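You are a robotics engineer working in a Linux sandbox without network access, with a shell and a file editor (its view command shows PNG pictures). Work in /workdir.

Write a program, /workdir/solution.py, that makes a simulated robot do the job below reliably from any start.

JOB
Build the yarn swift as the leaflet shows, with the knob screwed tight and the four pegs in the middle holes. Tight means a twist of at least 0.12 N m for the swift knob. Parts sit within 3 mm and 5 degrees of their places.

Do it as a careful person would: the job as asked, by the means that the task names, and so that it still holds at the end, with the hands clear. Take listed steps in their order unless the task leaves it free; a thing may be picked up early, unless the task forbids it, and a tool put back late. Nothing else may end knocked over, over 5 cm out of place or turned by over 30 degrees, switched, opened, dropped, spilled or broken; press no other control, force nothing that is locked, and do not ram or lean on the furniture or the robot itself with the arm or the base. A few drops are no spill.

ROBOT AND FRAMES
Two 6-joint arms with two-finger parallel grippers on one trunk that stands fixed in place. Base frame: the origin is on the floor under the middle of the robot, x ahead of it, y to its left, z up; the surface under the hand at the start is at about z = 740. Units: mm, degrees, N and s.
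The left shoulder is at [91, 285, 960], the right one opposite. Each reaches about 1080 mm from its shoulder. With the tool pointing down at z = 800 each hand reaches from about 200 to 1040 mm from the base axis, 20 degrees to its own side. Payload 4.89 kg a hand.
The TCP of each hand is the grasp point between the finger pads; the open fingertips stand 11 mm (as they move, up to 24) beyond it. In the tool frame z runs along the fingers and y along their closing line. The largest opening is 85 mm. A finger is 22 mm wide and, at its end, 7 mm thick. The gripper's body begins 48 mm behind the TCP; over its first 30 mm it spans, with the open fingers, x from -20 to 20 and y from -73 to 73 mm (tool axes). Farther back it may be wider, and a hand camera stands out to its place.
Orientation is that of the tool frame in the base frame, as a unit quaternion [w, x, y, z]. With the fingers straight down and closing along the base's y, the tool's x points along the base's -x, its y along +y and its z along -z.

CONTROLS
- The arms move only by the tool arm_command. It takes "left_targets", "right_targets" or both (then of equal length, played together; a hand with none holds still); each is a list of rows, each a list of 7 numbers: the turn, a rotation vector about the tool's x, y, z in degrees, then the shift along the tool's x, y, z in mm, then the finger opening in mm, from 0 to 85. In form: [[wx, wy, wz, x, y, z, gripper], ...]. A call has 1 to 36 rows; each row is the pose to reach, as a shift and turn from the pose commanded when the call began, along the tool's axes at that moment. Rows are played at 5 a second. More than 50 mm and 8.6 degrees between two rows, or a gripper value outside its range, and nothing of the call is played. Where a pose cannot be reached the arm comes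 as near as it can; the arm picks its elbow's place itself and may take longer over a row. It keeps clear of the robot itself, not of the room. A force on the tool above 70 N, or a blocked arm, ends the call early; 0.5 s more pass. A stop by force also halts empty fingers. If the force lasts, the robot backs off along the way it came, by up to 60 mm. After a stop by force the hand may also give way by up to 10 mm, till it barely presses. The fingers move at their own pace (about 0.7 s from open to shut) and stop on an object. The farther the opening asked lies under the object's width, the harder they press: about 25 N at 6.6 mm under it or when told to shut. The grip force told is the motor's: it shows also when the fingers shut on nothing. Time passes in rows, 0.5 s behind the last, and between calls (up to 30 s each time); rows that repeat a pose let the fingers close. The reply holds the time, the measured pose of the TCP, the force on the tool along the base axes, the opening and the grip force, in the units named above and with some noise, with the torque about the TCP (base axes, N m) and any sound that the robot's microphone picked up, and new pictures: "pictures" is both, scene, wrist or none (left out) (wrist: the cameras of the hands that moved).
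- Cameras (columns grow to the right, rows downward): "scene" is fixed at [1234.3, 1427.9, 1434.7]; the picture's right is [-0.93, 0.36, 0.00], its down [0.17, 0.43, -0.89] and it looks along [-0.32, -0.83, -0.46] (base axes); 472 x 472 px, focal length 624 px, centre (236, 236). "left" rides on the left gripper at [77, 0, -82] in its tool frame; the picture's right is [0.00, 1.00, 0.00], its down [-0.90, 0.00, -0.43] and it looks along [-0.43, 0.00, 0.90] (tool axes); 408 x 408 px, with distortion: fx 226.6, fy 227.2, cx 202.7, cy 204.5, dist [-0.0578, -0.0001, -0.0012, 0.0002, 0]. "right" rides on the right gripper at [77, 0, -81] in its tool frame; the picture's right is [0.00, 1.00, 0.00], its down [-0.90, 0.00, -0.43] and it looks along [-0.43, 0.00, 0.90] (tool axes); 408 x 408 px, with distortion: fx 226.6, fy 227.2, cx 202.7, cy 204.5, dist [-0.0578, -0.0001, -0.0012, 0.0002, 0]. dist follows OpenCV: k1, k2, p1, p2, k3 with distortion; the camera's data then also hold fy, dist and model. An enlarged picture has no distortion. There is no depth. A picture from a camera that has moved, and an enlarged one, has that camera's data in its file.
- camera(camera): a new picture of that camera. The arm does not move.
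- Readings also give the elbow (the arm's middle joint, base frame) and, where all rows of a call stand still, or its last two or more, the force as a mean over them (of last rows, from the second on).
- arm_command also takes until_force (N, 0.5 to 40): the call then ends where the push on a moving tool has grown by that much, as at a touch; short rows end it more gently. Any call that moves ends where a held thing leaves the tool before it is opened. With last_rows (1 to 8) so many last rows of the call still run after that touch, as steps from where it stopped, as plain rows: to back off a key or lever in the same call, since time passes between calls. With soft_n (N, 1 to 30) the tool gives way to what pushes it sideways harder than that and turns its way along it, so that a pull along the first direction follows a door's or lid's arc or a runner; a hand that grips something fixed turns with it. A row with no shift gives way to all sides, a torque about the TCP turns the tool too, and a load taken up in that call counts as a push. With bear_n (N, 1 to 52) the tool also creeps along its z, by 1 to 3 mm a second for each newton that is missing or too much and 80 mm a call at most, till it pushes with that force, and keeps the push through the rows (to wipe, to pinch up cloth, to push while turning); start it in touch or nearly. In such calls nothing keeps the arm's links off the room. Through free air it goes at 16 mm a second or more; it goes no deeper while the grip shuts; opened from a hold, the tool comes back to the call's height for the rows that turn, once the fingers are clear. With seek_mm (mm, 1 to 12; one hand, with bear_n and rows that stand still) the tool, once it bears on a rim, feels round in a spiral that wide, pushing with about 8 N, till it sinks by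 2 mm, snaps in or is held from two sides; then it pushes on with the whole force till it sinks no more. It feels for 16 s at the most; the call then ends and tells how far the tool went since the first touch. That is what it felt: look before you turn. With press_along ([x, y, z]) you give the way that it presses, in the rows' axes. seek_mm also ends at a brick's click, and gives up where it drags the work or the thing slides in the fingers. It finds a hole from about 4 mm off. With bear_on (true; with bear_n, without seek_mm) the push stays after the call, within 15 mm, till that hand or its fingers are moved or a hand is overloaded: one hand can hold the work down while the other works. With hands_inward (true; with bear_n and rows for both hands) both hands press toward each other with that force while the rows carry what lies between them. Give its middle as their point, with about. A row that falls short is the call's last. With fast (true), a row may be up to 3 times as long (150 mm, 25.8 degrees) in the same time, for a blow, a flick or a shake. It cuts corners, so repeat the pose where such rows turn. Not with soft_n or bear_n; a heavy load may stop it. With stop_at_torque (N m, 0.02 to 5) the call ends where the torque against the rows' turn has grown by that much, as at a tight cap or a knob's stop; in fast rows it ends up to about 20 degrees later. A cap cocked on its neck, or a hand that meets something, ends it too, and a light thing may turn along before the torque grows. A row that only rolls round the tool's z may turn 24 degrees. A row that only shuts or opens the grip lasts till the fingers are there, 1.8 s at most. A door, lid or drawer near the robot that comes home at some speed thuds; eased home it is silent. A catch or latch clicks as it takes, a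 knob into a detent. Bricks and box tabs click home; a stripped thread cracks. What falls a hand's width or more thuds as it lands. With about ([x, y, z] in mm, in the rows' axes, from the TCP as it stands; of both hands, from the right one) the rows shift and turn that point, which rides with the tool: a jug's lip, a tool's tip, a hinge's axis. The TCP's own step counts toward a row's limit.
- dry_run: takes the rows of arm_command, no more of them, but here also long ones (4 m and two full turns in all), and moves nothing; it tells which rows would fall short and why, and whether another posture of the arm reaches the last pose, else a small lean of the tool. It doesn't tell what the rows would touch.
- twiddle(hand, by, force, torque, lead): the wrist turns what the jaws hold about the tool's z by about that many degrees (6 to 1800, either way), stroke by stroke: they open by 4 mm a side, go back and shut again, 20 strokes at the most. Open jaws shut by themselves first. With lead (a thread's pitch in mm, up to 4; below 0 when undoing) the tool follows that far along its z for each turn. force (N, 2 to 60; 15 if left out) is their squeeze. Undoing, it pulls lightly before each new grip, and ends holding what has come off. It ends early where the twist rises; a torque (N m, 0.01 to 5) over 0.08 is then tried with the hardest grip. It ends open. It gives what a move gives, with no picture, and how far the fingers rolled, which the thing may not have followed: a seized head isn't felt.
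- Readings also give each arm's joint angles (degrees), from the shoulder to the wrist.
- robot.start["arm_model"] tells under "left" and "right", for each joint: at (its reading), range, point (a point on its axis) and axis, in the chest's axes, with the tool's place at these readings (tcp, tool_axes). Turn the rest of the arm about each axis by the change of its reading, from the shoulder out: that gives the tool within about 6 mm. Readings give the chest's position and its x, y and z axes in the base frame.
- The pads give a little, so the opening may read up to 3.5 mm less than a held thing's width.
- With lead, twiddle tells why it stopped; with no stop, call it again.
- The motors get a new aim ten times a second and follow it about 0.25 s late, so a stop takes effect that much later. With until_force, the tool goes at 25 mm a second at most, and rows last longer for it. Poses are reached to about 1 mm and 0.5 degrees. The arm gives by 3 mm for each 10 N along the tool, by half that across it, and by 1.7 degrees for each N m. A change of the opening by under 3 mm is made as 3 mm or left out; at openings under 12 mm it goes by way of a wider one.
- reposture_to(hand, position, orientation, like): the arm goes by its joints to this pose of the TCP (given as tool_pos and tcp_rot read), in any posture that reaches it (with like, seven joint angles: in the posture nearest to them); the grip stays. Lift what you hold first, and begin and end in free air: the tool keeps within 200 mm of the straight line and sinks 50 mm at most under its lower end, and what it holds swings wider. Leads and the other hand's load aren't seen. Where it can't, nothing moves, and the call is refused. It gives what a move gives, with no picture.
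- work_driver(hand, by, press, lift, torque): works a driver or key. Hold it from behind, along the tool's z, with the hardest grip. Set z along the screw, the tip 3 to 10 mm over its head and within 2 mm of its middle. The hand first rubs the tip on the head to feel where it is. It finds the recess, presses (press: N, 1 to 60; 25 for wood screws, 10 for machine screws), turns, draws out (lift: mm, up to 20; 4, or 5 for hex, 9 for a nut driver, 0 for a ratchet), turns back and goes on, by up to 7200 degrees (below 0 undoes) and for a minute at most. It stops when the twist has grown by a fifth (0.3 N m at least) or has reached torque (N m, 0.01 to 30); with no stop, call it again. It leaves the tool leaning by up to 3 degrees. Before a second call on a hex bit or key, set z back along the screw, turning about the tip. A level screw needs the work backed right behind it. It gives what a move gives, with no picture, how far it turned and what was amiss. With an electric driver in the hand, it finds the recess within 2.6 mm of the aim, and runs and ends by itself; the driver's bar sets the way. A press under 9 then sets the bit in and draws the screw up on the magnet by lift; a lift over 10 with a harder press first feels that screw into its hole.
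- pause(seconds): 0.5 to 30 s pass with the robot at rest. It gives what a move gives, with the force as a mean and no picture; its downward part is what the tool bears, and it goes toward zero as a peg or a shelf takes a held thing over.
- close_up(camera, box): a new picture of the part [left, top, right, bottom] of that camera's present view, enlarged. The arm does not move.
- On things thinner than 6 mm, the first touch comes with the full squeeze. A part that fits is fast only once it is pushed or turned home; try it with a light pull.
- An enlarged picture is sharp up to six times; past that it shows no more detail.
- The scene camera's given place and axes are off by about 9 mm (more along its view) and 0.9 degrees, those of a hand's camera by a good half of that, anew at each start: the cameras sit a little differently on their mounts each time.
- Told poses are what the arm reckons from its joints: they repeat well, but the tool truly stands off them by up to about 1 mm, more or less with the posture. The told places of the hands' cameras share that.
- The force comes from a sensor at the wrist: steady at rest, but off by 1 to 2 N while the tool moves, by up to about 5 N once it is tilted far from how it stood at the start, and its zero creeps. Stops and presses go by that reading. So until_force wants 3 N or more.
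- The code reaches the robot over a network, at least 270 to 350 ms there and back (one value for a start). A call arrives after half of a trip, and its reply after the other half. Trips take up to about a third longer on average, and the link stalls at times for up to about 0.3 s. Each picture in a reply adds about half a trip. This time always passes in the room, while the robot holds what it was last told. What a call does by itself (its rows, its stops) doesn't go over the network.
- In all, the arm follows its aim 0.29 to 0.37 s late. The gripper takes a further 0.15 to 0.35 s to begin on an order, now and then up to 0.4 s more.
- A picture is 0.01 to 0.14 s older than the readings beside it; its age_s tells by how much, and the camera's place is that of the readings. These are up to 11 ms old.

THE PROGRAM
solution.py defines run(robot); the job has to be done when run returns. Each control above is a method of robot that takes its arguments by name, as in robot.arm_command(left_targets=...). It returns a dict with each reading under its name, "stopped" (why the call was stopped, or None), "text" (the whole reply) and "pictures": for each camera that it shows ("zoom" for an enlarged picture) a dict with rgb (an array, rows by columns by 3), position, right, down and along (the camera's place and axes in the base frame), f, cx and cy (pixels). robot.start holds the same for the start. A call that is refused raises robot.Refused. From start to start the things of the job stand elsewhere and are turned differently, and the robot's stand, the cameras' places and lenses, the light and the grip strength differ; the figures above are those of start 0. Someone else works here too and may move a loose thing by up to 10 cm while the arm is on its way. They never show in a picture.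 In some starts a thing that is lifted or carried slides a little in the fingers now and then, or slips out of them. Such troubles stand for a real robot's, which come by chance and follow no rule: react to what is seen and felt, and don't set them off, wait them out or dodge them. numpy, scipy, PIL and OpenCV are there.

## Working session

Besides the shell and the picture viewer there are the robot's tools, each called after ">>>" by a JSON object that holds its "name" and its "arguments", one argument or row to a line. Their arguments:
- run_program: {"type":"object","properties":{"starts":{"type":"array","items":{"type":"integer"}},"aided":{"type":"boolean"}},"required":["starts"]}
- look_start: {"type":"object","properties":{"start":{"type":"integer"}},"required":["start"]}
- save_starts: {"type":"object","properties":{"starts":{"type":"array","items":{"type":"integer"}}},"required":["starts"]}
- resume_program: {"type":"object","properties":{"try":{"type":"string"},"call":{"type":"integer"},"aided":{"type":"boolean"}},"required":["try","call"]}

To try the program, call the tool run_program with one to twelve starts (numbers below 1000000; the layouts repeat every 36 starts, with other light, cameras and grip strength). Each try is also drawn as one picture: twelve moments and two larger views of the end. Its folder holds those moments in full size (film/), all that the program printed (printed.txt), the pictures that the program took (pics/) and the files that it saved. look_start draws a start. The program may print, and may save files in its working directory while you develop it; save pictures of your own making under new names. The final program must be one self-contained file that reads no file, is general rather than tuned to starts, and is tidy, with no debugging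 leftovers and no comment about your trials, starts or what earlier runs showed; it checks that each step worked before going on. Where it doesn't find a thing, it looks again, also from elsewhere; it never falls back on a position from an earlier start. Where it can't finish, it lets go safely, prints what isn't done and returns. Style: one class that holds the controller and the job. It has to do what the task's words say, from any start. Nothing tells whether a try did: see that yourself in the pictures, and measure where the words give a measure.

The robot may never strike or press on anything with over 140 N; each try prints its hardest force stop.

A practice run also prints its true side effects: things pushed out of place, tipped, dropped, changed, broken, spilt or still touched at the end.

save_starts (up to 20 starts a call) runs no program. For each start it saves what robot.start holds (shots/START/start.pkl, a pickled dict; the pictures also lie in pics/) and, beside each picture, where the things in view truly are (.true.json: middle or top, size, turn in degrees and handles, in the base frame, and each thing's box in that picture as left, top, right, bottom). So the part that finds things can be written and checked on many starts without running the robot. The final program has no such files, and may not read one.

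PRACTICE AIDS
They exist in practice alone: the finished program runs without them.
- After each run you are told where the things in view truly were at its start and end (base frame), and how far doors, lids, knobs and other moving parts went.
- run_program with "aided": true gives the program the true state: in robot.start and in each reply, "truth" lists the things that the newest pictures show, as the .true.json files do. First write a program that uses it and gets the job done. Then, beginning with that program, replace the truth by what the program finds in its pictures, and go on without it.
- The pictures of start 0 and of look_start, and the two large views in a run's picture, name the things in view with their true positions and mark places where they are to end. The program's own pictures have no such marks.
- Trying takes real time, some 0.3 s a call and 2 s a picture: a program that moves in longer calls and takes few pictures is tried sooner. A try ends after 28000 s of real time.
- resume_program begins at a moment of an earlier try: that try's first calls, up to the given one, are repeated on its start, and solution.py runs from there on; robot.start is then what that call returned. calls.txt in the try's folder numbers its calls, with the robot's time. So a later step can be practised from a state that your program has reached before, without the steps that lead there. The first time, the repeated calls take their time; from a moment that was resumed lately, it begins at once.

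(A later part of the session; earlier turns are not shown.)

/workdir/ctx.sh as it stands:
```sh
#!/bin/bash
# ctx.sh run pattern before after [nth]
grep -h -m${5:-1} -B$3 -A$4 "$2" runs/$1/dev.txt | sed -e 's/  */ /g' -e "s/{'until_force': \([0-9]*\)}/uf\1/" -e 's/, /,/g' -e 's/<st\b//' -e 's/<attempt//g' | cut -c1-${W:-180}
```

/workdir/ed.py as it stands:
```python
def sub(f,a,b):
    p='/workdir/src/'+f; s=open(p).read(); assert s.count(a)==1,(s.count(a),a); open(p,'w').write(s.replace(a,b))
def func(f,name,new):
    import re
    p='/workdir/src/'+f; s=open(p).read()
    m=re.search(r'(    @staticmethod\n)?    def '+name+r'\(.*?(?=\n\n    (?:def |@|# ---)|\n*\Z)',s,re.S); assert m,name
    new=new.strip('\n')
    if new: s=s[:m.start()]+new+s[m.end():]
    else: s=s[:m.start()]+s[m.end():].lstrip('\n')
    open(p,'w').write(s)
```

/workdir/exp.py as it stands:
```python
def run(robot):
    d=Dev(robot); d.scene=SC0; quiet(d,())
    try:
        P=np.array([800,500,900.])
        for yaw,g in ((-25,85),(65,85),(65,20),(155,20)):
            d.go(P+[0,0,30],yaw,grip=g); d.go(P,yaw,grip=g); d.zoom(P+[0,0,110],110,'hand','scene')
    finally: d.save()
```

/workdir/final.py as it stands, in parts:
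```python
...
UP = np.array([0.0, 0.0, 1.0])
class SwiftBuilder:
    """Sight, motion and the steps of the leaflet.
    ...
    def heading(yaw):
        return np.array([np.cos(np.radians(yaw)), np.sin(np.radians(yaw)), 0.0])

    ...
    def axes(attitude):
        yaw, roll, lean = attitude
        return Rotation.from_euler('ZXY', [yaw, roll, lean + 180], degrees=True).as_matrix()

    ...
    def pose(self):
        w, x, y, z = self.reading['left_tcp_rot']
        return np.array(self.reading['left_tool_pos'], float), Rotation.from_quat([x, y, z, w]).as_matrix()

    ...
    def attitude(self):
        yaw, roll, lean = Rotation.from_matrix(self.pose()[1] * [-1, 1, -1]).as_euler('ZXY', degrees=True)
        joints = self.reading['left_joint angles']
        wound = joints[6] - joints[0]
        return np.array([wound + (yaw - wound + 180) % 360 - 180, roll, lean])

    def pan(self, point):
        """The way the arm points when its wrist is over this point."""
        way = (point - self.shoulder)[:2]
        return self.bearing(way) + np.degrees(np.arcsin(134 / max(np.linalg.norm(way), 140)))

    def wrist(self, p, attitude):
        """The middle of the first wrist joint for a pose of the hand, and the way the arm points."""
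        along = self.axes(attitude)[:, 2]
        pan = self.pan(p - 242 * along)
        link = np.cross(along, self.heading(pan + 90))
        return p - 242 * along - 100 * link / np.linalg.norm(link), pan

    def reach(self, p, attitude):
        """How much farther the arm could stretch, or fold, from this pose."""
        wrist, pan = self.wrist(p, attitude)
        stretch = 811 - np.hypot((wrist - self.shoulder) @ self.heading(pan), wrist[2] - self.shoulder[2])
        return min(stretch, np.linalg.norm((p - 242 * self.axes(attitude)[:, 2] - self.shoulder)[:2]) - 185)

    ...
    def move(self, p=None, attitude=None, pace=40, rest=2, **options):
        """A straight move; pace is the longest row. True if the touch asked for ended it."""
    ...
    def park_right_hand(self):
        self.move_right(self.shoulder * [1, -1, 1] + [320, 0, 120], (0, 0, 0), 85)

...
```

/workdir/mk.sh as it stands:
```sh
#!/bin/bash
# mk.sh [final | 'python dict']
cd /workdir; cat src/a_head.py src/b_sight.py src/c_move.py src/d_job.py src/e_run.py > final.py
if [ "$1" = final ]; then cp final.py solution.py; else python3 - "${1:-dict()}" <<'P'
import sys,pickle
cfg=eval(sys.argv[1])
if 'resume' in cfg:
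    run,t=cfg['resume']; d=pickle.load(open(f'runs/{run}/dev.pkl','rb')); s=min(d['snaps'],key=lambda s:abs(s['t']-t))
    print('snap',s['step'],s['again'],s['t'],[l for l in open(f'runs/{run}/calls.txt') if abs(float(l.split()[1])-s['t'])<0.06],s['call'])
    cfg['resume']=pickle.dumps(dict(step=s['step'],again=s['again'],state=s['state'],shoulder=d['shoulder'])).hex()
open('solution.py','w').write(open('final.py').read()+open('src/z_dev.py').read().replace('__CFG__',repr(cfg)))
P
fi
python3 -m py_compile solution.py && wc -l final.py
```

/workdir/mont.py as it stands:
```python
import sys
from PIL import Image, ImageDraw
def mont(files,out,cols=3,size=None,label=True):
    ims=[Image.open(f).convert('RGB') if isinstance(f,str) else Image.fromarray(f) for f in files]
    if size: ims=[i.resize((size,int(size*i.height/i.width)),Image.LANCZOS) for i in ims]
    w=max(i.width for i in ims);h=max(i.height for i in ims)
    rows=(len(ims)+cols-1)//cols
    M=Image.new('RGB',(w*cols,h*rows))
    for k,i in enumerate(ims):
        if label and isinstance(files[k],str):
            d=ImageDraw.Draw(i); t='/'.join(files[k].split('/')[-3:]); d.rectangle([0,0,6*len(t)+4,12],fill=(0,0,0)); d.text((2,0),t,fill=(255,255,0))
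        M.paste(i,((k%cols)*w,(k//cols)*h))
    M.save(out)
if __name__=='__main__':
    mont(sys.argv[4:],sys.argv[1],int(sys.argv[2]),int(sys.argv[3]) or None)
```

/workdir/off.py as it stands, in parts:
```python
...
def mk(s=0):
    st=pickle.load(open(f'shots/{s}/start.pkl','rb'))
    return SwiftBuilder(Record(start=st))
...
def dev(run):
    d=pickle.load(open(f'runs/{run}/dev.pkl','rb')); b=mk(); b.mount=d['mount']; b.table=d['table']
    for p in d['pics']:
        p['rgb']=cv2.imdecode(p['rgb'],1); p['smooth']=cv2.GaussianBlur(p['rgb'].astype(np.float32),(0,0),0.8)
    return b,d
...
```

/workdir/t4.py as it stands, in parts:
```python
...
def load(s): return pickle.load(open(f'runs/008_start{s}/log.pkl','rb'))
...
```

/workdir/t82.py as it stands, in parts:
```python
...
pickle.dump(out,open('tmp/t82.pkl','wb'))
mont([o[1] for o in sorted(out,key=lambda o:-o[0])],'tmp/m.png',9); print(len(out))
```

```bash
cd /workdir; W=230 ./ctx.sh 063_start197 'does not stand in its hole' 32 2; echo; W=330 ./ctx.sh 063_start197 'does not get where' 6 2; cat runs/063_start197/dev.txt | grep -n "robot's body" | head -3 | cut -c1-400
```

```text
 585.5 fit#418 aim_peg [(75,'arm')] m1.00 n3 [834.7 409.4 786.4] d [-0.1 -0. -0.2] [ 0. 0. -0.2]
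 588.5 cmd settle<lower_peg<insert_peg [885.2,534.0,943.1] [130. 0. -1.] g 18.5 F [0.9,0.1,0.3] load [883.2 535.5 934.8] 
 590.0 cmd settle<lower_peg<insert_peg [885.2,534.0,943.0] [130. 1. -1.] g 18.5 F [0.5,0.2,0.4] load [883.2 535.6 934.7] 
 595.0 cmd lower_peg<insert_peg<fit_peg [885.6,534.3,912.1] [130. 0. -1.] g 18.5 F [0.2,0.1,1.9] uf4 TOUCH load [883.6 535.9 903.8] 
 597.1 cmd set_fingers<release<fit_peg [885.6,534.3,912.2] [130. 0. -1.] g 32.7 F [0.5,0.2,0.5] 
 599.3 cmd release<fit_peg<build [885.5,534.3,961.6] [130. 0. -1.] g 32.7 F [0.5,0.3,0.1] 
 599.3 fit#419 peg_stands [(77,'seated peg')] m0.93 n1 [882.5 536.3 908.1] d [-0.8 0.8 -2.1] [-0.3 -0.4 0. ]
 599.3 ===== peg 3 in a middle hole
 604.4 cmd travel<look_down<overviews [432.4,261.9,994.4] [120. 0. 25.] g 32.7 F [1.0,1.5,-0.6] 
 606.6 cmd set_fingers<look_down<overviews [432.6,262.0,994.4] [120. 0. 25.] g 85.1 F [0.9,1.6,-0.5] 
 609.7 cmd set_fingers<fetch_peg<fit_peg [432.6,262.0,994.4] [120. 0. 25.] g 38.0 F [0.8,1.4,-0.4] 
 614.8 cmd travel<fetch_peg<fit_peg [479.8,205.2,925.9] [120. 0. 3.] g 38.0 F [-0.1,0.2,0.2] uf12 
 616.8 cmd travel<fetch_peg<fit_peg [485.7,199.0,917.2] [120. 0. -0.] g 38.0 F [0.2,0.2,0.5] uf12 
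 616.8 fit#422 fetch_peg [(80,'seated peg')] m0.99 n1 [486.3 199.1 865.5] d [ 0.3 -0.1 -0.5] [-0.1 0.1 -0. ]
 619.4 cmd settle<take<take [486.3,198.4,917.2] [120. 0. -0.] g 38.0 F [0.4,0.2,0.0] 
 621.0 cmd settle<take<take [487.0,199.2,917.3] [120. -0. 0.] g 38.0 F [0.4,0.3,0.2] 
 624.6 cmd take<take<fetch_peg [486.2,199.6,871.4] [120. 0. -0.] g 38.0 F [0.3,0.4,0.3] uf5 
 626.7 cmd set_fingers<take<take [486.1,199.6,871.4] [120. 0. -0.] g 18.2 F [0.1,0.1,0.4] 
 629.7 cmd fetch_peg<fit_peg<build [485.9,199.8,895.5] [120. 0. -0.] g 18.2 F [0.2,0.2,-0.3] uf10 load [486.2 199.3 889.6] 
 630.9 cmd travel<aim_peg<fit_peg [485.6,199.3,925.7] [120. 0. -0.] g 18.2 F [0.5,0.4,-0.3] load [485.9 198.8 919.8] 
 634.2 cmd travel<aim_peg<fit_peg [783.2,289.0,959.7] [120. -0. -0.] g 18.2 F [0.6,0.2,0.2] load [783.5 288.6 953.8] 
 634.2 check_peg 81 True 143 m0.78 [ 0.4 0.7 -13.6] [-0.1 2.7 0. ]
 634.2 fit#566 fit_built_arms [(81,'arm')] m0.62 n1 [835. 407.8 786.4] d [ 0.9 -1.4 -0.2] [ 0. 0. -0.3]
 634.2 fit#567 fit_built_arms [(81,'arm')] m0.80 n5 [834.3 409.1 785.4] d [-0.4 0.3 -1.2] [0. 0. 0.2]
 634.2 fit#568 aim_peg [(81,'peg'),(82,'peg')] m0.71 n2 [783.9 289.3 940.7] d [0. 0. 0.5] [-0. -1. 0.]
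 634.2 fit#569 aim_peg [(82,'arm')] m1.00 n3 [834.9 408.8 786.4] d [-0. -0.7 -0.3] [ 0. 0. -0.1]
 642.7 cmd settle<lower_peg<insert_peg [785.1,283.1,954.7] [120. -0. 1.] g 18.2 F [0.2,0.7,0.2] load [786.1 282.9 935.7] 
 644.2 cmd settle<lower_peg<insert_peg [785.9,282.2,953.5] [120. -0. 1.] g 18.2 F [0.4,0.4,-0.1] load [786.9 282. 934.5] 
 648.6 cmd lower_peg<insert_peg<fit_peg [786.7,282.7,927.5] [120. -0. 1.] g 18.2 F [0.7,0.5,1.7] uf4 TOUCH load [787.7 282.5 908.5] 
 651.0 cmd set_fingers<release<fit_peg [786.6,282.8,927.0] [120. 0. 1.] g 33.3 F [0.5,0.4,0.2] 
 653.1 cmd release<fit_peg<build [786.1,283.0,976.7] [120. 0. 1.] g 33.3 F [0.2,0.6,0.2] 
 653.1 fit#570 peg_stands [(84,'seated peg')] m0.35 n0 [789.5 283.1 913.1] d [3. 0.3 2.9] [ 0.5 -0.8 0. ]
 653.1 !!!!! RuntimeError('the peg does not stand in its hole')
 657.2 cmd travel<look_down<overviews [743.3,473.9,1013.7] [144. -0. 25.] g 33.3 F [0.8,1.1,-0.6] 
 659.7 cmd set_fingers<look_down<overviews [743.4,473.8,1013.5] [144. -0. 25.] g 85.1 F [0.8,1.1,-0.8] 

1811.3 cmd set_fingers<take_from_side<fetch_fallen_peg [508.3,362.0,923.9] [136. -0. 25.] g 33.3 F [1.3,3.0,-1.8] 
1814.6 cmd travel<take_from_side<fetch_fallen_peg [508.6,389.5,809.2] [180. 0. 50.] g 33.3 F [1.6,3.0,-1.5] 
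1814.6 fit#6796 take_from_side [(272,'peg')] m0.86 n1 [518.4 388.7 747. ] d [-1.7 -0.1 0.4] [-0. -0.2 0. ]
1816.7 cmd settle<take<take [507.1,389.1,809.2] [180. 0. 50.] g 33.3 F [1.7,3.0,-1.6] 
1818.2 cmd settle<take<take [507.9,388.5,809.2] [180. -0. 50.] g 33.3 F [1.9,3.3,-1.6] 
1820.1 cmd take<take<take_from_side [507.7,388.4,796.5] [180. -0. 51.] g 33.3 F [1.7,3.1,-1.9] uf5 ["left hand out of reach,approached as far as the arm can: row 5 (row 5: the arm would meet the robot's body; s"]
1820.1 !!!!! RuntimeError('the hand does not get where it should')
1825.5 cmd draw_back<build<run [507.7,388.4,870.4] [180. 0. 50.] g 33.3 F [1.6,3.3,-2.1] uf10 
1828.6 cmd travel<look_down<overviews [744.2,475.3,1014.7] [144. 0. 25.] g 33.3 F [1.0,2.1,-1.7] 
447:1820.1 cmd take<take<take_from_side [507.7, 388.4, 796.5] [180.  -0.  51.] g 33.3 F [1.7, 3.1, -1.9] {'until_force': 5}   ["left hand out of reach, approached as far as the arm can: row 5 (row 5: the arm would meet the robot's body; s"]
465:1878.1 cmd take<take<take_from_side [507.6, 389.1, 794.6] [180.  -0.  51.] g 33.3 F [1.8, 2.7, -1.0] {'until_force': 5}   ["left hand out of reach, approached as far as the arm can: row 5 (row 5: the arm would meet the robot's body; s"]
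482:1939.2 cmd take<take<take_from_side [507.9, 389.4, 796.4] [179.  -0.  51.] g 32.3 F [1.7, 3.2, -1.4] {'until_force': 5}   ["left hand out of reach, approached as far as the arm can: row 4 (row 4: the arm would meet the robot's body; s"]
```

```bash
cd /workdir; grep -h "does not get where\|would meet\|falls short\|fall short\|cannot be reached\|out of reach" runs/0[56]*/dev.txt | sed -e 's/.*\[\("\|'"'"'\)\(.*\)/\2/' | cut -c1-140 | sed 's/[0-9.]\+/N/g' | sort | uniq -c | sort -rn | head -20; grep -l "would meet" runs/*/dev.txt
```

```text
     15 left hand out of reach, approached as far as the arm can: row N (row N: the arm would meet the robot's body; s"]
     12 N !!!!! RuntimeError('the hand does not get where it should')
      8  N !!!!! RuntimeError('the hand does not get where it should')
runs/036_start42/dev.txt
runs/044_start54/dev.txt
runs/052_start120/dev.txt
runs/053_start120/dev.txt
runs/063_start197/dev.txt
```

```bash
cd /workdir; grep -h "would meet" runs/*/dev.txt | sed -e 's/  */ /g' | cut -c1-130; ls e*.py exp.py; cat e8.py | head -40; cat kin.py | head -60; grep -l dry_run *.py
```

```text
1225.4 cmd travel<look_down<overviews [282.3, 288.6, 1031.3] [114. -0. 25.] g 84.8 F [0.0, -1.0, -0.3] ["left hand out of reach, a
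1279.1 cmd travel<look_down<overviews [281.5, 288.4, 1033.1] [114. -0. 25.] g 84.8 F [0.6, -1.5, -0.1] ["left hand out of reach, a
1332.9 cmd travel<look_down<overviews [279.5, 287.5, 1032.5] [113. -0. 25.] g 84.8 F [0.5, -1.6, 0.3] ["left hand out of reach, ap
1385.0 cmd travel<look_down<overviews [280.4, 288.8, 1032.9] [114. -0. 25.] g 84.8 F [0.4, -1.7, 0.6] ["left hand out of reach, ap
1438.8 cmd travel<look_down<overviews [281.5, 289.1, 1032.1] [114. -0. 25.] g 84.8 F [0.5, -1.6, 0.0] ["left hand out of reach, ap
1492.1 cmd travel<look_down<overviews [279.6, 288.6, 1031.4] [113. 0. 25.] g 84.8 F [0.7, -2.0, 0.4] ["left hand out of reach, app
1545.8 cmd travel<look_down<overviews [281.8, 289.1, 1032.3] [114. -0. 25.] g 84.8 F [0.5, -1.5, 0.2] ["left hand out of reach, ap
 478.2 cmd travel<look_down<overviews [637.8, -3.4, 1026.8] [-20. -0. 25.] g 85.2 F [-0.2, 0.3, 0.0] ['left hand out of reach, app
 517.5 cmd travel<look_down<overviews [637.2, -2.9, 1027.7] [-19. 0. 25.] g 85.2 F [-0.6, -0.5, 0.2] ['left hand out of reach, app
 555.7 cmd travel<look_down<overviews [637.4, -2.4, 1026.3] [-20. -0. 26.] g 85.2 F [0.0, -0.3, 0.0] ['left hand out of reach, app
 595.7 cmd travel<look_down<overviews [637.8, -3.1, 1026.6] [-20. 0. 25.] g 85.2 F [-0.5, 0.1, 0.1] ['left hand out of reach, appr
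 633.2 cmd travel<look_down<overviews [638.0, -3.3, 1027.2] [-19. -0. 25.] g 85.2 F [-0.1, -0.2, -0.4] ['left hand out of reach, a
 669.9 cmd travel<look_down<overviews [637.7, -3.2, 1026.9] [-19. 0. 25.] g 85.2 F [0.1, -0.2, -0.1] ['left hand out of reach, app
 707.4 cmd travel<look_down<overviews [637.0, -3.0, 1027.4] [-20. -0. 25.] g 85.2 F [-0.3, 0.0, -0.3] ['left hand out of reach, ap
 903.4 cmd travel<look_down<overviews [262.7, 276.3, 1033.6] [109. -0. 25.] g 85.2 F [0.9, -0.8, -0.5] ["left hand out of reach, a
 953.4 cmd travel<look_down<overviews [262.6, 276.7, 1033.7] [109. -0. 25.] g 85.2 F [0.9, -0.7, -0.5] ["left hand out of reach, a
1003.4 cmd travel<look_down<overviews [260.9, 276.9, 1034.4] [109. 0. 25.] g 85.2 F [0.1, -0.3, -0.4] ["left hand out of reach, ap
1053.4 cmd travel<look_down<overviews [261.3, 276.6, 1033.4] [109. -0. 25.] g 85.2 F [0.4, -0.6, -0.7] ["left hand out of reach, a
1103.4 cmd travel<look_down<overviews [261.0, 276.3, 1034.4] [108. 0. 25.] g 85.2 F [-0.2, -0.8, -0.5] ["left hand out of reach, a
1152.1 cmd travel<look_down<overviews [261.8, 277.0, 1034.1] [109. -0. 25.] g 85.2 F [0.6, -0.1, -0.4] ["left hand out of reach, a
1202.0 cmd travel<look_down<overviews [261.8, 275.5, 1033.0] [109. -0. 25.] g 85.2 F [0.2, -0.7, 0.1] ["left hand out of reach, ap
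1252.5 cmd travel<look_down<overviews [262.6, 276.5, 1034.4] [109. -0. 25.] g 85.2 F [0.5, 0.2, -0.3] ["left hand out of reach, ap
1013.6 cmd travel<look_down<overviews [341.4, 448.9, 1034.4] [158. -0. 25.] g 85.2 F [0.5, 0.0, -0.7] ["left hand out of reach, ap
1065.8 cmd travel<look_down<overviews [339.9, 445.0, 1034.9] [157. 0. 25.] g 85.2 F [0.3, 0.3, -0.5] ["left hand out of reach, app
1820.1 cmd take<take<take_from_side [507.7, 388.4, 796.5] [180. -0. 51.] g 33.3 F [1.7, 3.1, -1.9] {'until_force': 5} ["left hand 
1878.1 cmd take<take<take_from_side [507.6, 389.1, 794.6] [180. -0. 51.] g 33.3 F [1.8, 2.7, -1.0] {'until_force': 5} ["left hand 
1939.2 cmd take<take<take_from_side [507.9, 389.4, 796.4] [179. -0. 51.] g 32.3 F [1.7, 3.2, -1.4] {'until_force': 5} ["left hand 
1999.8 cmd take<take<take_from_side [507.4, 388.3, 796.5] [180. -0. 50.] g 33.3 F [2.2, 3.1, -1.4] {'until_force': 5} ["left hand 
2058.2 cmd take<take<take_from_side [507.4, 389.2, 794.5] [180. 0. 50.] g 33.7 F [1.4, 2.6, -1.2] {'until_force': 5} ["left hand o
e1.py
e2.py
e3.py
e4.py
e5.py
e6.py
e7.py
e8.py
ed.py
eng.py
exp.py
exp.py
from ed import *
func('b_sight.py','fit_fallen_peg','''
    def fit_fallen_peg(self, pic, peg, thorough=False):
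        """The best fit near this peg, taken either way round; but it cannot stand on its ball."""
        guesses = peg, self.pointing('peg', 2 * self.middle(peg) - peg.p, peg.R[:, 2])
        fits = [self.fit([(pic, 'peg')], guess, (8, 8, 8, 6, 6, 0), 8) for guess in guesses]
        if thorough:
            fits += [self.range_peg([pic], fit) for fit in fits if 0.35 < fit.match < 0.85]
        return max(fits, key=lambda fit: fit.worth * (self.tilt(fit) < 155))
''')
sub('d_job.py',"peg = self.fit_fallen_peg(close, peg)","peg = self.fit_fallen_peg(close, peg, thorough=True)")
import numpy as np, pickle, json
from scipy.spatial.transform import Rotation as Rot
def truth(s):
    th={}
    for c in ('scene','left','right'):
        for t in json.load(open(f'shots/{s}/pics/000_{c}.true.json'))['things']:
            th[(t['name'],tuple(t['centre']))]=t
    return list(th.values())
def ik(p,R,pan=(60,420),z0=960):
    """returns wrist distance from shoulder (max 817), q1, q5-ish, wrist pitch"""
    t=R[:,2]
    w=p-242.1*t
    d=w[:2]-pan; D=np.hypot(*d)
    q1=np.arctan2(d[1],d[0])+np.arcsin(134/D)
    rad=np.array([np.cos(q1),np.sin(q1),0]); lat=np.array([-np.sin(q1),np.cos(q1),0])
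    a=np.cross(t,lat); n=np.linalg.norm(a); a/=n
    if a@rad<0 and t[2]<0: a=-a
    W=w-100*a
    r=(W[:2]-pan)@rad[:2]
    return np.hypot(r,W[2]-z0),np.degrees(q1),np.degrees(np.arccos(t@lat)),np.degrees(np.arctan2(a[2],a@rad))
if __name__=='__main__':
    for s in range(20):
        th=truth(s)
        for arm in [t for t in th if t['name']=='swift arm']:
            c=np.array(arm['centre']); y=np.radians(arm['yaw']); d=np.array([np.cos(y),np.sin(y),0]); n=np.array([-d[1],d[0],0])
            out=[]
            for off in (0,100,170):
                o=[]
                for al in (0,30,45,60):
                    best=None
                    for be in range(0,50,1):
                        t=np.sin(np.radians(al))*d+np.cos(np.radians(al))*(np.array([0,0,-1])*np.cos(np.radians(be))+n*np.sin(np.radians(be)))
                        R=np.zeros((3,3));R[:,2]=t
                        if ik(c-off*d,R)[0]<812: best=be;break
                    o.append('%3s'%(best if best is not None else '-'))
                out.append(' '.join(o))
            print('%2d'%s,'%3d'%arm['tilt'],' | '.join(out))
```

```bash
cd /workdir; sed -n 1,120p src/b_sight.py
```

```text
    # ------------------------------------------------------------------ geometry

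    @staticmethod
    def heading(yaw):
        return np.array([np.cos(np.radians(yaw)), np.sin(np.radians(yaw)), 0.0])

    @staticmethod
    def bearing(vector):
        return np.degrees(np.arctan2(vector[1], vector[0]))

    @staticmethod
    def turned(yaw, tilt=0):
        return Rotation.from_euler('ZY', [yaw, -tilt], degrees=True).as_matrix()

    @staticmethod
    def axes(attitude):
        yaw, roll, lean = attitude
        return Rotation.from_euler('ZXY', [yaw, roll, lean + 180], degrees=True).as_matrix()

    @staticmethod
    def ring(radius, height, x=0.0, count=48):
        a = np.arange(count) * 2 * np.pi / count
        return np.stack([x + radius * np.cos(a), radius * np.sin(a), np.full(count, height)], 1)

    @staticmethod
    def corners(box):
        return np.array(list(itertools.product(*box)), float)

    @staticmethod
    def fingertip(gap):
        """How far the fingertips stand beyond the TCP at this opening."""
        return 57.15 * np.sqrt(1 - (gap / 114.3 - 0.1028) ** 2) - 32.85

    def thing(self, kind, p, R=np.eye(3)):
        return Record(kind=kind, p=np.array(p, float), R=R)

    def pointing(self, kind, p, down):
        """A thing whose axis, from its top to its underside, runs along down."""
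        tilt = np.degrees(np.arctan2(np.hypot(*down[:2]), -down[2]))
        return self.thing(kind, p, self.turned(self.bearing(down), tilt))

    def arm_along(self, kind, middle, way):
        R = self.turned(self.bearing(way), np.degrees(np.arctan2(way[2], np.hypot(*way[:2]))))
        return self.thing(kind, middle - self.SIZE[kind][2] / 2 * R[:, 2], R)

    @staticmethod
    def apart(thing, other):
        return np.linalg.norm((thing.p - other.p)[:2])

    @staticmethod
    def tilt(thing):
        return np.degrees(np.arccos(np.clip(thing.R[2, 2], -1, 1)))

    def box(self, kind):
        length, width, height = self.SIZE[kind]
        heights = (-self.TIP, 9.5) if kind == 'peg' else (0, height)
        return (-length / 2, length / 2), (-width / 2, width / 2), heights

    def middle(self, thing):
        return thing.p + np.mean(self.box(thing.kind)[2]) * thing.R[:, 2]

    def in_hand(self):
        """The held thing in the base frame."""
        p, R = self.pose()
        return self.thing(self.held.kind, p + R @ self.held.p, R @ self.held.R)

    def note_in_hand(self, thing):
        p, R = self.pose()
        self.held = self.thing(thing.kind, R.T @ (thing.p - p), R.T @ thing.R)

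    # ------------------------------------------------------------------ pictures

    def look(self):
        return self.prepared(self.robot.camera(camera='left')['pictures']['left'])

    def enlarge(self, pic, point, radius):
        """A close-up of the ball of this radius round a point of the present view."""
        size = len(pic['rgb'])
        half = float(np.clip(radius * self.scale(pic, point), 34, 130))
        u, v = np.clip(self.project(pic, point), half, size - half)
        box = [int(round(edge)) for edge in (u - half, v - half, u + half, v + half)]
        return self.prepared(self.robot.close_up(camera='left', box=box)['pictures']['zoom'])

    def prepared(self, pic):
        """The picture with what belongs to it: camera axes, hand pose, opening and load."""
        u, _, vt = np.linalg.svd(np.array([pic['right'], pic['down'], pic['along']], float))
        return dict(pic, axes=u @ vt, pose=self.pose(), gap=self.gap(),
                    load=self.in_hand() if self.held else None,
                    smooth=cv2.GaussianBlur(pic['rgb'].astype(np.float32), (0, 0), 0.8))

    def camera(self, pic, mount=None):
        """True place and axes of the camera, given the shift and turn it has on its mount."""
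        mount = self.mount if mount is None else mount
        turn = Rotation.from_rotvec(mount[3:], degrees=True).as_matrix()
        return pic['position'] + pic['axes'].T @ mount[:3], turn @ pic['axes']

    def project(self, pic, points, mount=None):
        eye, axes = self.camera(pic, mount)
        v = (points - eye) @ axes.T
        depth = np.maximum(v[..., 2], 1)
        x, y = np.clip(v[..., 0] / depth, -2, 2), np.clip(v[..., 1] / depth, -2, 2)
        if 'dist' in pic:
            k1, k2, p1, p2, k3 = pic['dist']
            r = x * x + y * y
            near = np.minimum(r, 2.5)
            k = 1 + near * (k1 + near * (k2 + near * k3))
            x, y = (x * k + 2 * p1 * x * y + p2 * (r + 2 * x * x),
                    y * k + 2 * p2 * x * y + p1 * (r + 2 * y * y))
        return np.stack([pic['cx'] + pic['f'] * x, pic['cy'] + pic.get('fy', pic['f']) * y], -1) - 0.5

    def scale(self, pic, point):
        """Pixels to the millimetre at a point."""
        eye, axes = self.camera(pic)
        return pic['f'] / max((point - eye) @ axes[2], 40)

    def at_height(self, pic, point, z):
        """The point at height z that the picture shows in the same place."""
        eye = self.camera(pic)[0]
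        return eye + (point - eye) * (z - eye[2]) / (point[..., 2:] - eye[2])
```

```bash
cd /workdir; ./mk.sh final; cp final.py tmp/base_exp.py; cat > tmp/exp_tail.py <<'E'

import pickle
def run(robot):
    b=SwiftBuilder(robot); b.park_right_hand(); out=[]
    b.move(np.array([700,300,950.]))
    p0,R0=b.pose(); n=0
    for way in (-45,-15,15,40):
        h=b.heading(way)
        for tw in (-150,-90,0,45,90,120,150,165):
            for lean in (-45,-20,0,25,40,55):
                for z in (760,860,1030):
                    if z==1030 and lean not in (0,25): continue
                    far=b.shoulder*[1,1,0]+650*h+z*UP
                    att=np.array([b.pan(far)+tw,0,lean]); a0=b.attitude()
                    rows=[]; poses=[]
                    for k in (0.33,0.66,1): poses.append((p0+k*(far+40*UP-p0),a0+k*(att-a0)))
                    for r in range(650,160,-15):
                        q=b.shoulder*[1,1,0]+r*h+z*UP
                        a=np.array([0,0,lean],float); a[0]=b.pan(q)+tw
                        for _ in range(3): a[0]=b.wrist(q,a)[1]+np.clip(tw,-160,160)
                        poses.append((q,a))
                    rows=[[*map(float,Rotation.from_matrix(R0.T@b.axes(a)).as_rotvec(degrees=True)),*map(float,R0.T@(q-p0)),85.] for q,a in poses]
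                    try: t=robot.dry_run(left_targets=rows)['text']
                    except robot.Refused as e: t='REF '+str(e)
                    out.append((way,tw,lean,z,poses,t)); n+=1
                    if n<4: print(t[:700])
    pickle.dump(out,open('map.pkl','wb'))
E
cat tmp/base_exp.py tmp/exp_tail.py > solution.py
```

```text
2218 final.py
```

>>> {"name": "run_program", "arguments": {
  "starts": [197],
  "aided": true
}}

```text
start 197: the program ran to its end; ended at 174 s after 450 calls; force stops 0; side effects: none; picture: runs/064_start197/film.png
truly, at the start (base frame, mm): swift base middle [835.0, 410.0, 780.0], turned -104.0 degrees; nylon bush middle [493.0, 309.0, 767.0], turned -133.0 degrees; swift arm middle [1009.0, 655.0, 758.0], turned -49.0 degrees; swift arm middle [957.0, 610.0, 758.0], turned -49.0 degrees; brass collar middle [448.0, 260.0, 764.0], turned -133.0 degrees; swift peg middle [549.0, 267.0, 810.0], turned -133.0 degrees; swift peg middle [551.0, 202.0, 810.0], turned -133.0 degrees; swift peg middle [486.0, 199.0, 810.0], turned -133.0 degrees; swift peg middle [488.0, 135.0, 810.0], turned -133.0 degrees; swift knob middle [407.0, 216.0, 771.0], turned -133.0 degrees; swift peg board middle [491.0, 226.0, 750.0], turned -133.0 degrees
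truly, at the end (base frame, mm): swift base middle [835.0, 410.0, 780.0], turned -104.0 degrees; nylon bush middle [493.0, 309.0, 767.0], turned -133.0 degrees; swift arm middle [1009.0, 655.0, 758.0], turned -49.0 degrees; swift arm middle [957.0, 610.0, 758.0], turned -49.0 degrees; brass collar middle [448.0, 260.0, 764.0], turned -133.0 degrees; swift peg middle [549.0, 267.0, 810.0], turned -133.0 degrees; swift peg middle [551.0, 202.0, 810.0], turned -133.0 degrees; swift peg middle [486.0, 199.0, 810.0], turned -133.0 degrees; swift peg middle [488.0, 135.0, 810.0], turned -133.0 degrees; swift knob middle [407.0, 216.0, 771.0], turned -133.0 degrees; swift peg board middle [491.0, 226.0, 750.0], turned -133.0 degrees; yarn swift leaflet middle [984.0, 152.0, 873.0], turned -141.0 degrees
left hand would fall short: row 3, 4, 33, 34, 35, 36 (row 3: joint 6 at its end (1 is at the shoulder); short by 13.0 mm and 25.0 degrees; no clear posture reaches the last pose from here)
left hand would fall short: row 3, 4, 33, 34, 35, 36 (row 3: joint 6 at its end (1 is at the shoulder); short by 12.0 mm and 25.0 degrees; no clear posture reaches the last pose from here)
left hand would fall short: row 3, 4, 32, 33, 34, 35, 36 (row 3: joint 6 at its end (1 is at the shoulder); short by 15.0 mm and 31.0 degrees; no clear posture reaches the last pose from here)
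```

```bash
cd /workdir; cat > t83.py <<'E'
from off import *
import re
b=mk(); out=pickle.load(open('runs/064_start197/map.pkl','rb'))
res=[]
for way,tw,lean,z,poses,t in out:
    m=re.search(r'short: row ([\d, ]+) \((.*)',t)
    bad=set(map(int,m.group(1).split(','))) if m else set()
    if t.startswith('REF'): print(t[:100]); continue
    k=36
    while k in bad: k-=1
    if k==36 or k<8: 
        res.append((way,tw,lean,z,None)); continue
    q,a=poses[k]   # first bad row of the tail
    w,pan=b.wrist(q,a); w2=q-242*b.axes(a)[:,2]
    res.append((way,tw,lean,z,np.linalg.norm((q-b.shoulder)[:2]),b.reach(q,a),(w-b.shoulder)@b.heading(pan),w[2]-960,pan,np.linalg.norm((w2-b.shoulder)[:2]),w,m.group(2)[:50] if min(bad)>k else ''))
for r in sorted([r for r in res if r[4] is not None and r[5]>0],key=lambda r:-r[5])[:70]: print(r[:4],np.round(r[4:10]),r[10].round(),r[11])
print(sum(r[4] is None for r in res),len(res),sum(r[4] is not None and r[5]>0 for r in res))
pickle.dump(res,open('tmp/res.pkl','wb'))
E
python3 t83.py
```

```text
(15, 150, 0, 760) [515. 330. 397.  42.  30. 515.] [ 471.  503. 1002.] row 13: joint 6 at its end (1 is at the shoulder);
(15, 150, 0, 860) [515. 330. 397. 142.  30. 515.] [ 471.  503. 1102.] row 13: joint 6 at its end (1 is at the shoulder);
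(15, 150, 0, 1030) [515. 306. 397. 312.  30. 515.] [ 471.  503. 1272.] row 13: joint 6 at its end (1 is at the shoulder);
(15, 150, -20, 760) [350. 245. 314.  57.  30. 430.] [ 398.  463. 1017.] row 24: joint 6 at its end (1 is at the shoulder);
(15, 150, -20, 860) [350. 245. 314. 157.  30. 430.] [ 398.  463. 1117.] row 24: joint 6 at its end (1 is at the shoulder);
(-45, 150, -45, 760) [215. 198. 284.  37. -31. 383.] [233. 159. 997.] row 33: the arm would meet the robot's body; short
(40, 120, 0, 760) [380. 195. 255.  42.  61. 380.] [ 302.  577. 1002.] row 22: joint 6 at its end (1 is at the shoulder);
(40, 120, 0, 860) [380. 195. 255. 142.  61. 380.] [ 302.  577. 1102.] row 22: joint 6 at its end (1 is at the shoulder);
(40, 120, 0, 1030) [380. 195. 255. 312.  61. 380.] [ 302.  577. 1272.] row 22: joint 6 at its end (1 is at the shoulder);
(-45, 120, -45, 760) [260. 187. 258.  16. -48. 372.] [133. 139. 976.] row 30: the arm would meet the robot's body; short
(40, 0, 55, 760) [200. 186. 289.  21.  82. 371.] [233. 688. 981.] row 34: the arm would meet the robot's body; short
(-45, 165, -45, 760) [200. 186. 273.  40. -22. 371.] [ 265.  195. 1000.] row 34: the arm would meet the robot's body; short
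(40, 0, 40, 760) [200. 147. 227.  50.  82. 332.] [ 224.  627. 1010.] row 34: the arm would meet the robot's body; short
(-45, 90, -45, 760) [305. 146. 203. -29. -52. 331.] [ 79. 178. 931.] row 27: the arm would meet the robot's body; short
(-45, 0, 55, 760) [170. 146. 245.  21.   7. 331.] [320. 317. 981.] row 36: the arm would meet the robot's body; short
(-45, -90, 55, 760) [305. 142. 198. -61. -57. 327.] [ 55. 181. 899.] row 27: the arm would meet the robot's body; short
(15, 120, 55, 760) [ 500.  139.  214. -120.   53.  324.] [297. 509. 840.] row 14: the arm would meet the robot's body; short
(-45, 120, -20, 760) [245. 124. 180.  45. -30. 309.] [ 148.  214. 1005.] row 31: the arm would meet the robot's body; short
(40, -150, 55, 760) [ 455.  120.  213. -140.   46.  305.] [304. 480. 820.] row 17: the arm would meet the robot's body; short
(-45, 165, 55, 760) [305. 119. 174. -79. -57. 304.] [ 43. 201. 881.] 
(-45, 150, 55, 760) [ 500.  117.  209. -140.  -19.  302.] [214. 225. 820.] row 14: the arm would meet the robot's body; short
(-45, 150, -20, 760) [215. 113. 170.  58. -19. 298.] [ 176.  237. 1018.] row 33: the arm would meet the robot's body; short
(40, 90, 55, 760) [425. 112. 165. -61.  91. 297.] [190. 588. 899.] row 19: the arm would meet the robot's body; short
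(40, 90, 55, 860) [425. 112. 165.  39.  91. 297.] [190. 588. 999.] row 19: the arm would meet the robot's body; short
(-45, 0, -45, 760) [ 455.  111.  193. -100.  -28.  296.] [168. 211. 860.] row 17: the arm would meet the robot's body; short
(40, 0, -45, 760) [ 455.  111.  193. -100.   57.  296.] [277. 509. 860.] row 17: the arm would meet the robot's body; short
(-15, 120, -45, 760) [170. 108. 172.  18. -19. 293.] [180. 238. 978.] row 36: the arm would meet the robot's body; short
(40, 120, -45, 760) [170. 108. 172.  18.  36. 293.] [278. 414. 978.] row 36: the arm would meet the robot's body; short
(-45, 0, 40, 760) [170. 108. 184.  50.   7. 293.] [ 258.  309. 1010.] row 36: the arm would meet the robot's body; short
(-45, -90, 40, 760) [260. 107. 159. -15. -50. 292.] [ 60. 212. 945.] row 30: the arm would meet the robot's body; short
(40, 0, 25, 760) [200.  99. 160.  62.  82. 284.] [ 215.  560. 1022.] row 34: the arm would meet the robot's body; short
(-45, 90, 40, 760) [380.  95. 146. -15.   5. 280.] [216. 298. 945.] row 22: the arm would meet the robot's body; short
(-15, 90, 40, 760) [380.  95. 146. -15.  35. 280.] [256. 393. 945.] row 22: the arm would meet the robot's body; short
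(15, 90, 40, 760) [380.  95. 146. -15.  65. 280.] [244. 495. 945.] row 22: the arm would meet the robot's body; short
(40, 90, 40, 760) [380.  95. 146. -15.  90. 280.] [195. 565. 945.] row 22: the arm would meet the robot's body; short
(-15, -90, 40, 760) [245.  94. 144. -15. -20. 279.] [149. 245. 945.] row 31: the arm would meet the robot's body; short
(15, -90, 40, 760) [245.  93. 144. -15.  10. 278.] [225. 313. 945.] row 31: the arm would meet the robot's body; short
(40, -90, 40, 760) [245.  93. 144. -15.  35. 278.] [255. 393. 945.] row 31: the arm would meet the robot's body; short
(-45, -90, 25, 760) [245.  93. 143.  19. -38. 278.] [ 92. 227. 979.] row 31: the arm would meet the robot's body; short
(-15, -90, 25, 760) [245.  92. 143.  19.  -8. 277.] [184. 268. 979.] row 31: the arm would meet the robot's body; short
(15, -90, 25, 760) [245.  92. 143.  19.  22. 277.] [243. 351. 979.] row 31: the arm would meet the robot's body; short
(40, -90, 25, 760) [245.  92. 143.  19.  47. 277.] [255. 435. 979.] row 31: the arm would meet the robot's body; short
(40, -150, -45, 760) [230.  92. 168.  38. 107. 277.] [139. 620. 998.] row 32: the arm would meet the robot's body; short
(-15, 90, -45, 760) [245.  92. 142. -29. -24. 277.] [136. 240. 931.] row 31: the arm would meet the robot's body; short
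(15, 90, -45, 760) [245.  92. 142. -29.   6. 277.] [216. 302. 931.] row 31: the arm would meet the robot's body; short
(40, 90, -45, 760) [245.  92. 142. -29.  31. 277.] [251. 379. 931.] row 31: the arm would meet the robot's body; short
(-45, 0, -20, 760) [350.  90. 147.  -7. -23. 275.] [144. 240. 953.] row 24: the arm would meet the robot's body; short
(-15, 0, -20, 760) [350.  90. 147.  -7.   7. 275.] [223. 306. 953.] row 24: the arm would meet the robot's body; short
(15, 0, -20, 760) [350.  90. 146.  -7.  37. 275.] [258. 403. 953.] row 24: the arm would meet the robot's body; short
(40, 0, -20, 760) [350.  90. 146.  -7.  63. 275.] [246. 488. 953.] row 24: the arm would meet the robot's body; short
(-45, 90, 55, 760) [410.  90. 140. -61.   9. 275.] [220. 310. 899.] row 20: the arm would meet the robot's body; short
(15, 90, 55, 760) [410.  90. 140. -61.  69. 275.] [235. 503. 899.] row 20: the arm would meet the robot's body; short
(-45, 90, -20, 760) [245.  90. 140.  27. -33. 275.] [104. 232. 987.] row 31: the arm would meet the robot's body; short
(-15, 90, -20, 760) [245.  90. 140.  27.  -3. 275.] [192. 279. 987.] row 31: the arm would meet the robot's body; short
(15, 90, -20, 760) [245.  89. 139.  27.  27. 274.] [245. 364. 987.] row 31: the arm would meet the robot's body; short
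(40, 90, -20, 760) [245.  89. 139.  27.  52. 274.] [251. 448. 987.] row 31: the arm would meet the robot's body; short
(-45, 45, -45, 760) [365.  89. 158. -88. -42. 274.] [ 87. 215. 872.] row 23: the arm would meet the robot's body; short
(15, 45, -45, 760) [365.  88. 158. -88.  18. 273.] [251. 341. 872.] row 23: the arm would meet the robot's body; short
(-45, 120, 25, 760) [365.  88. 141.  -4.  -8. 273.] [182. 269. 956.] row 23: the arm would meet the robot's body; short
(-15, 120, 25, 760) [365.  88. 141.  -3.  23. 273.] [241. 350. 957.] row 23: the arm would meet the robot's body; short
(15, 120, 25, 760) [365.  88. 140.  -3.  53. 273.] [252. 450. 957.] row 23: the arm would meet the robot's body; short
(-45, 90, 25, 760) [335.  88. 137.  19.  -0. 273.] [197. 286. 979.] row 25: the arm would meet the robot's body; short
(-15, 90, 25, 760) [335.  88. 137.  19.  30. 273.] [246. 372. 979.] row 25: the arm would meet the robot's body; short
(15, 90, 25, 760) [335.  87. 137.  19.  60. 272.] [245. 471. 979.] row 25: the arm would meet the robot's body; short
(40, 90, 25, 760) [335.  87. 137.  19.  85. 272.] [206. 545. 979.] row 25: the arm would meet the robot's body; short
(-45, 45, -20, 760) [305.  87. 140.   2. -31. 272.] [112. 233. 962.] row 27: the arm would meet the robot's body; short
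(-15, 45, -20, 760) [305.  87. 140.   2.  -1. 272.] [198. 284. 962.] row 27: the arm would meet the robot's body; short
(-45, -90, 55, 860) [245.  87. 137.  39. -60. 272.] [ 11. 235. 999.] row 31: the arm would meet the robot's body; short
(15, 45, -20, 760) [305.  87. 140.   2.  29. 272.] [248. 372. 962.] row 27: the arm would meet the robot's body; short
(-15, -90, 55, 760) [245.  87. 137. -61. -30. 272.] [110. 236. 899.] row 31: the arm would meet the robot's body; short
110 448 310
```

```bash
cd /workdir; cat > t84.py <<'E'
from off import *
import re
b=mk(); b.shoulder=pickle.load(open('runs/063_start197/dev.pkl','rb'))['shoulder']; print(b.shoulder)
out=pickle.load(open('runs/064_start197/map.pkl','rb'))
P=[]
for way,tw,lean,z,poses,t in out:
    m=re.search(r'short: row ([\d, ]+) \((.*)',t)
    bad=set(map(int,m.group(1).split(','))) if m else set()
    first=True
    for k in range(6,36):
        q,a=poses[k]; w,pan=b.wrist(q,a); ok=(k+1) not in bad
        if not ok and (not first or (k not in bad)==False): continue
        if not ok: first=False
        why=m.group(2) if m and min(bad)==k+1 else ''
        P.append((ok,(w-b.shoulder)@b.heading(pan),w[2]-b.shoulder[2],pan,b.reach(q,a),'joint 6' in why,tw,lean,q,a))
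pickle.dump(P,open('tmp/P.pkl','wb'))
ims=[]
for lo,hi in ((-90,-40),(-40,-20),(-20,0),(0,50),(50,180)):
    im=np.full((600,500,3),255,np.uint8)
    for x in range(0,500,50): cv2.line(im,(x,0),(x,600),(220,220,220)); cv2.putText(im,str(x),(x,595),0,0.35,(0,0,0))
    for z in range(-200,400,50): cv2.line(im,(0,400-z),(500,400-z),(220,220,220)); cv2.putText(im,str(z),(0,400-z),0,0.35,(0,0,0))
    for okk in (True,False):
      for ok,r,z,pan,re_,j6,*_ in P:
        if ok==okk and lo<=pan<hi: cv2.circle(im,(int(r),int(400-z)),1 if ok else 3,(0,160,0) if ok else (0,0,255) if j6 else (255,0,0),-1)
    cv2.putText(im,f'{lo}..{hi}',(200,20),0,0.6,(0,0,0)); ims.append(im)
cv2.imwrite('tmp/m.png',np.vstack([np.hstack(ims[:3]),np.hstack(ims[3:]+[ims[0]*0])])[...,::-1])
E
python3 t84.py
```

```text
[ 59.9 419.9 960.1]
```

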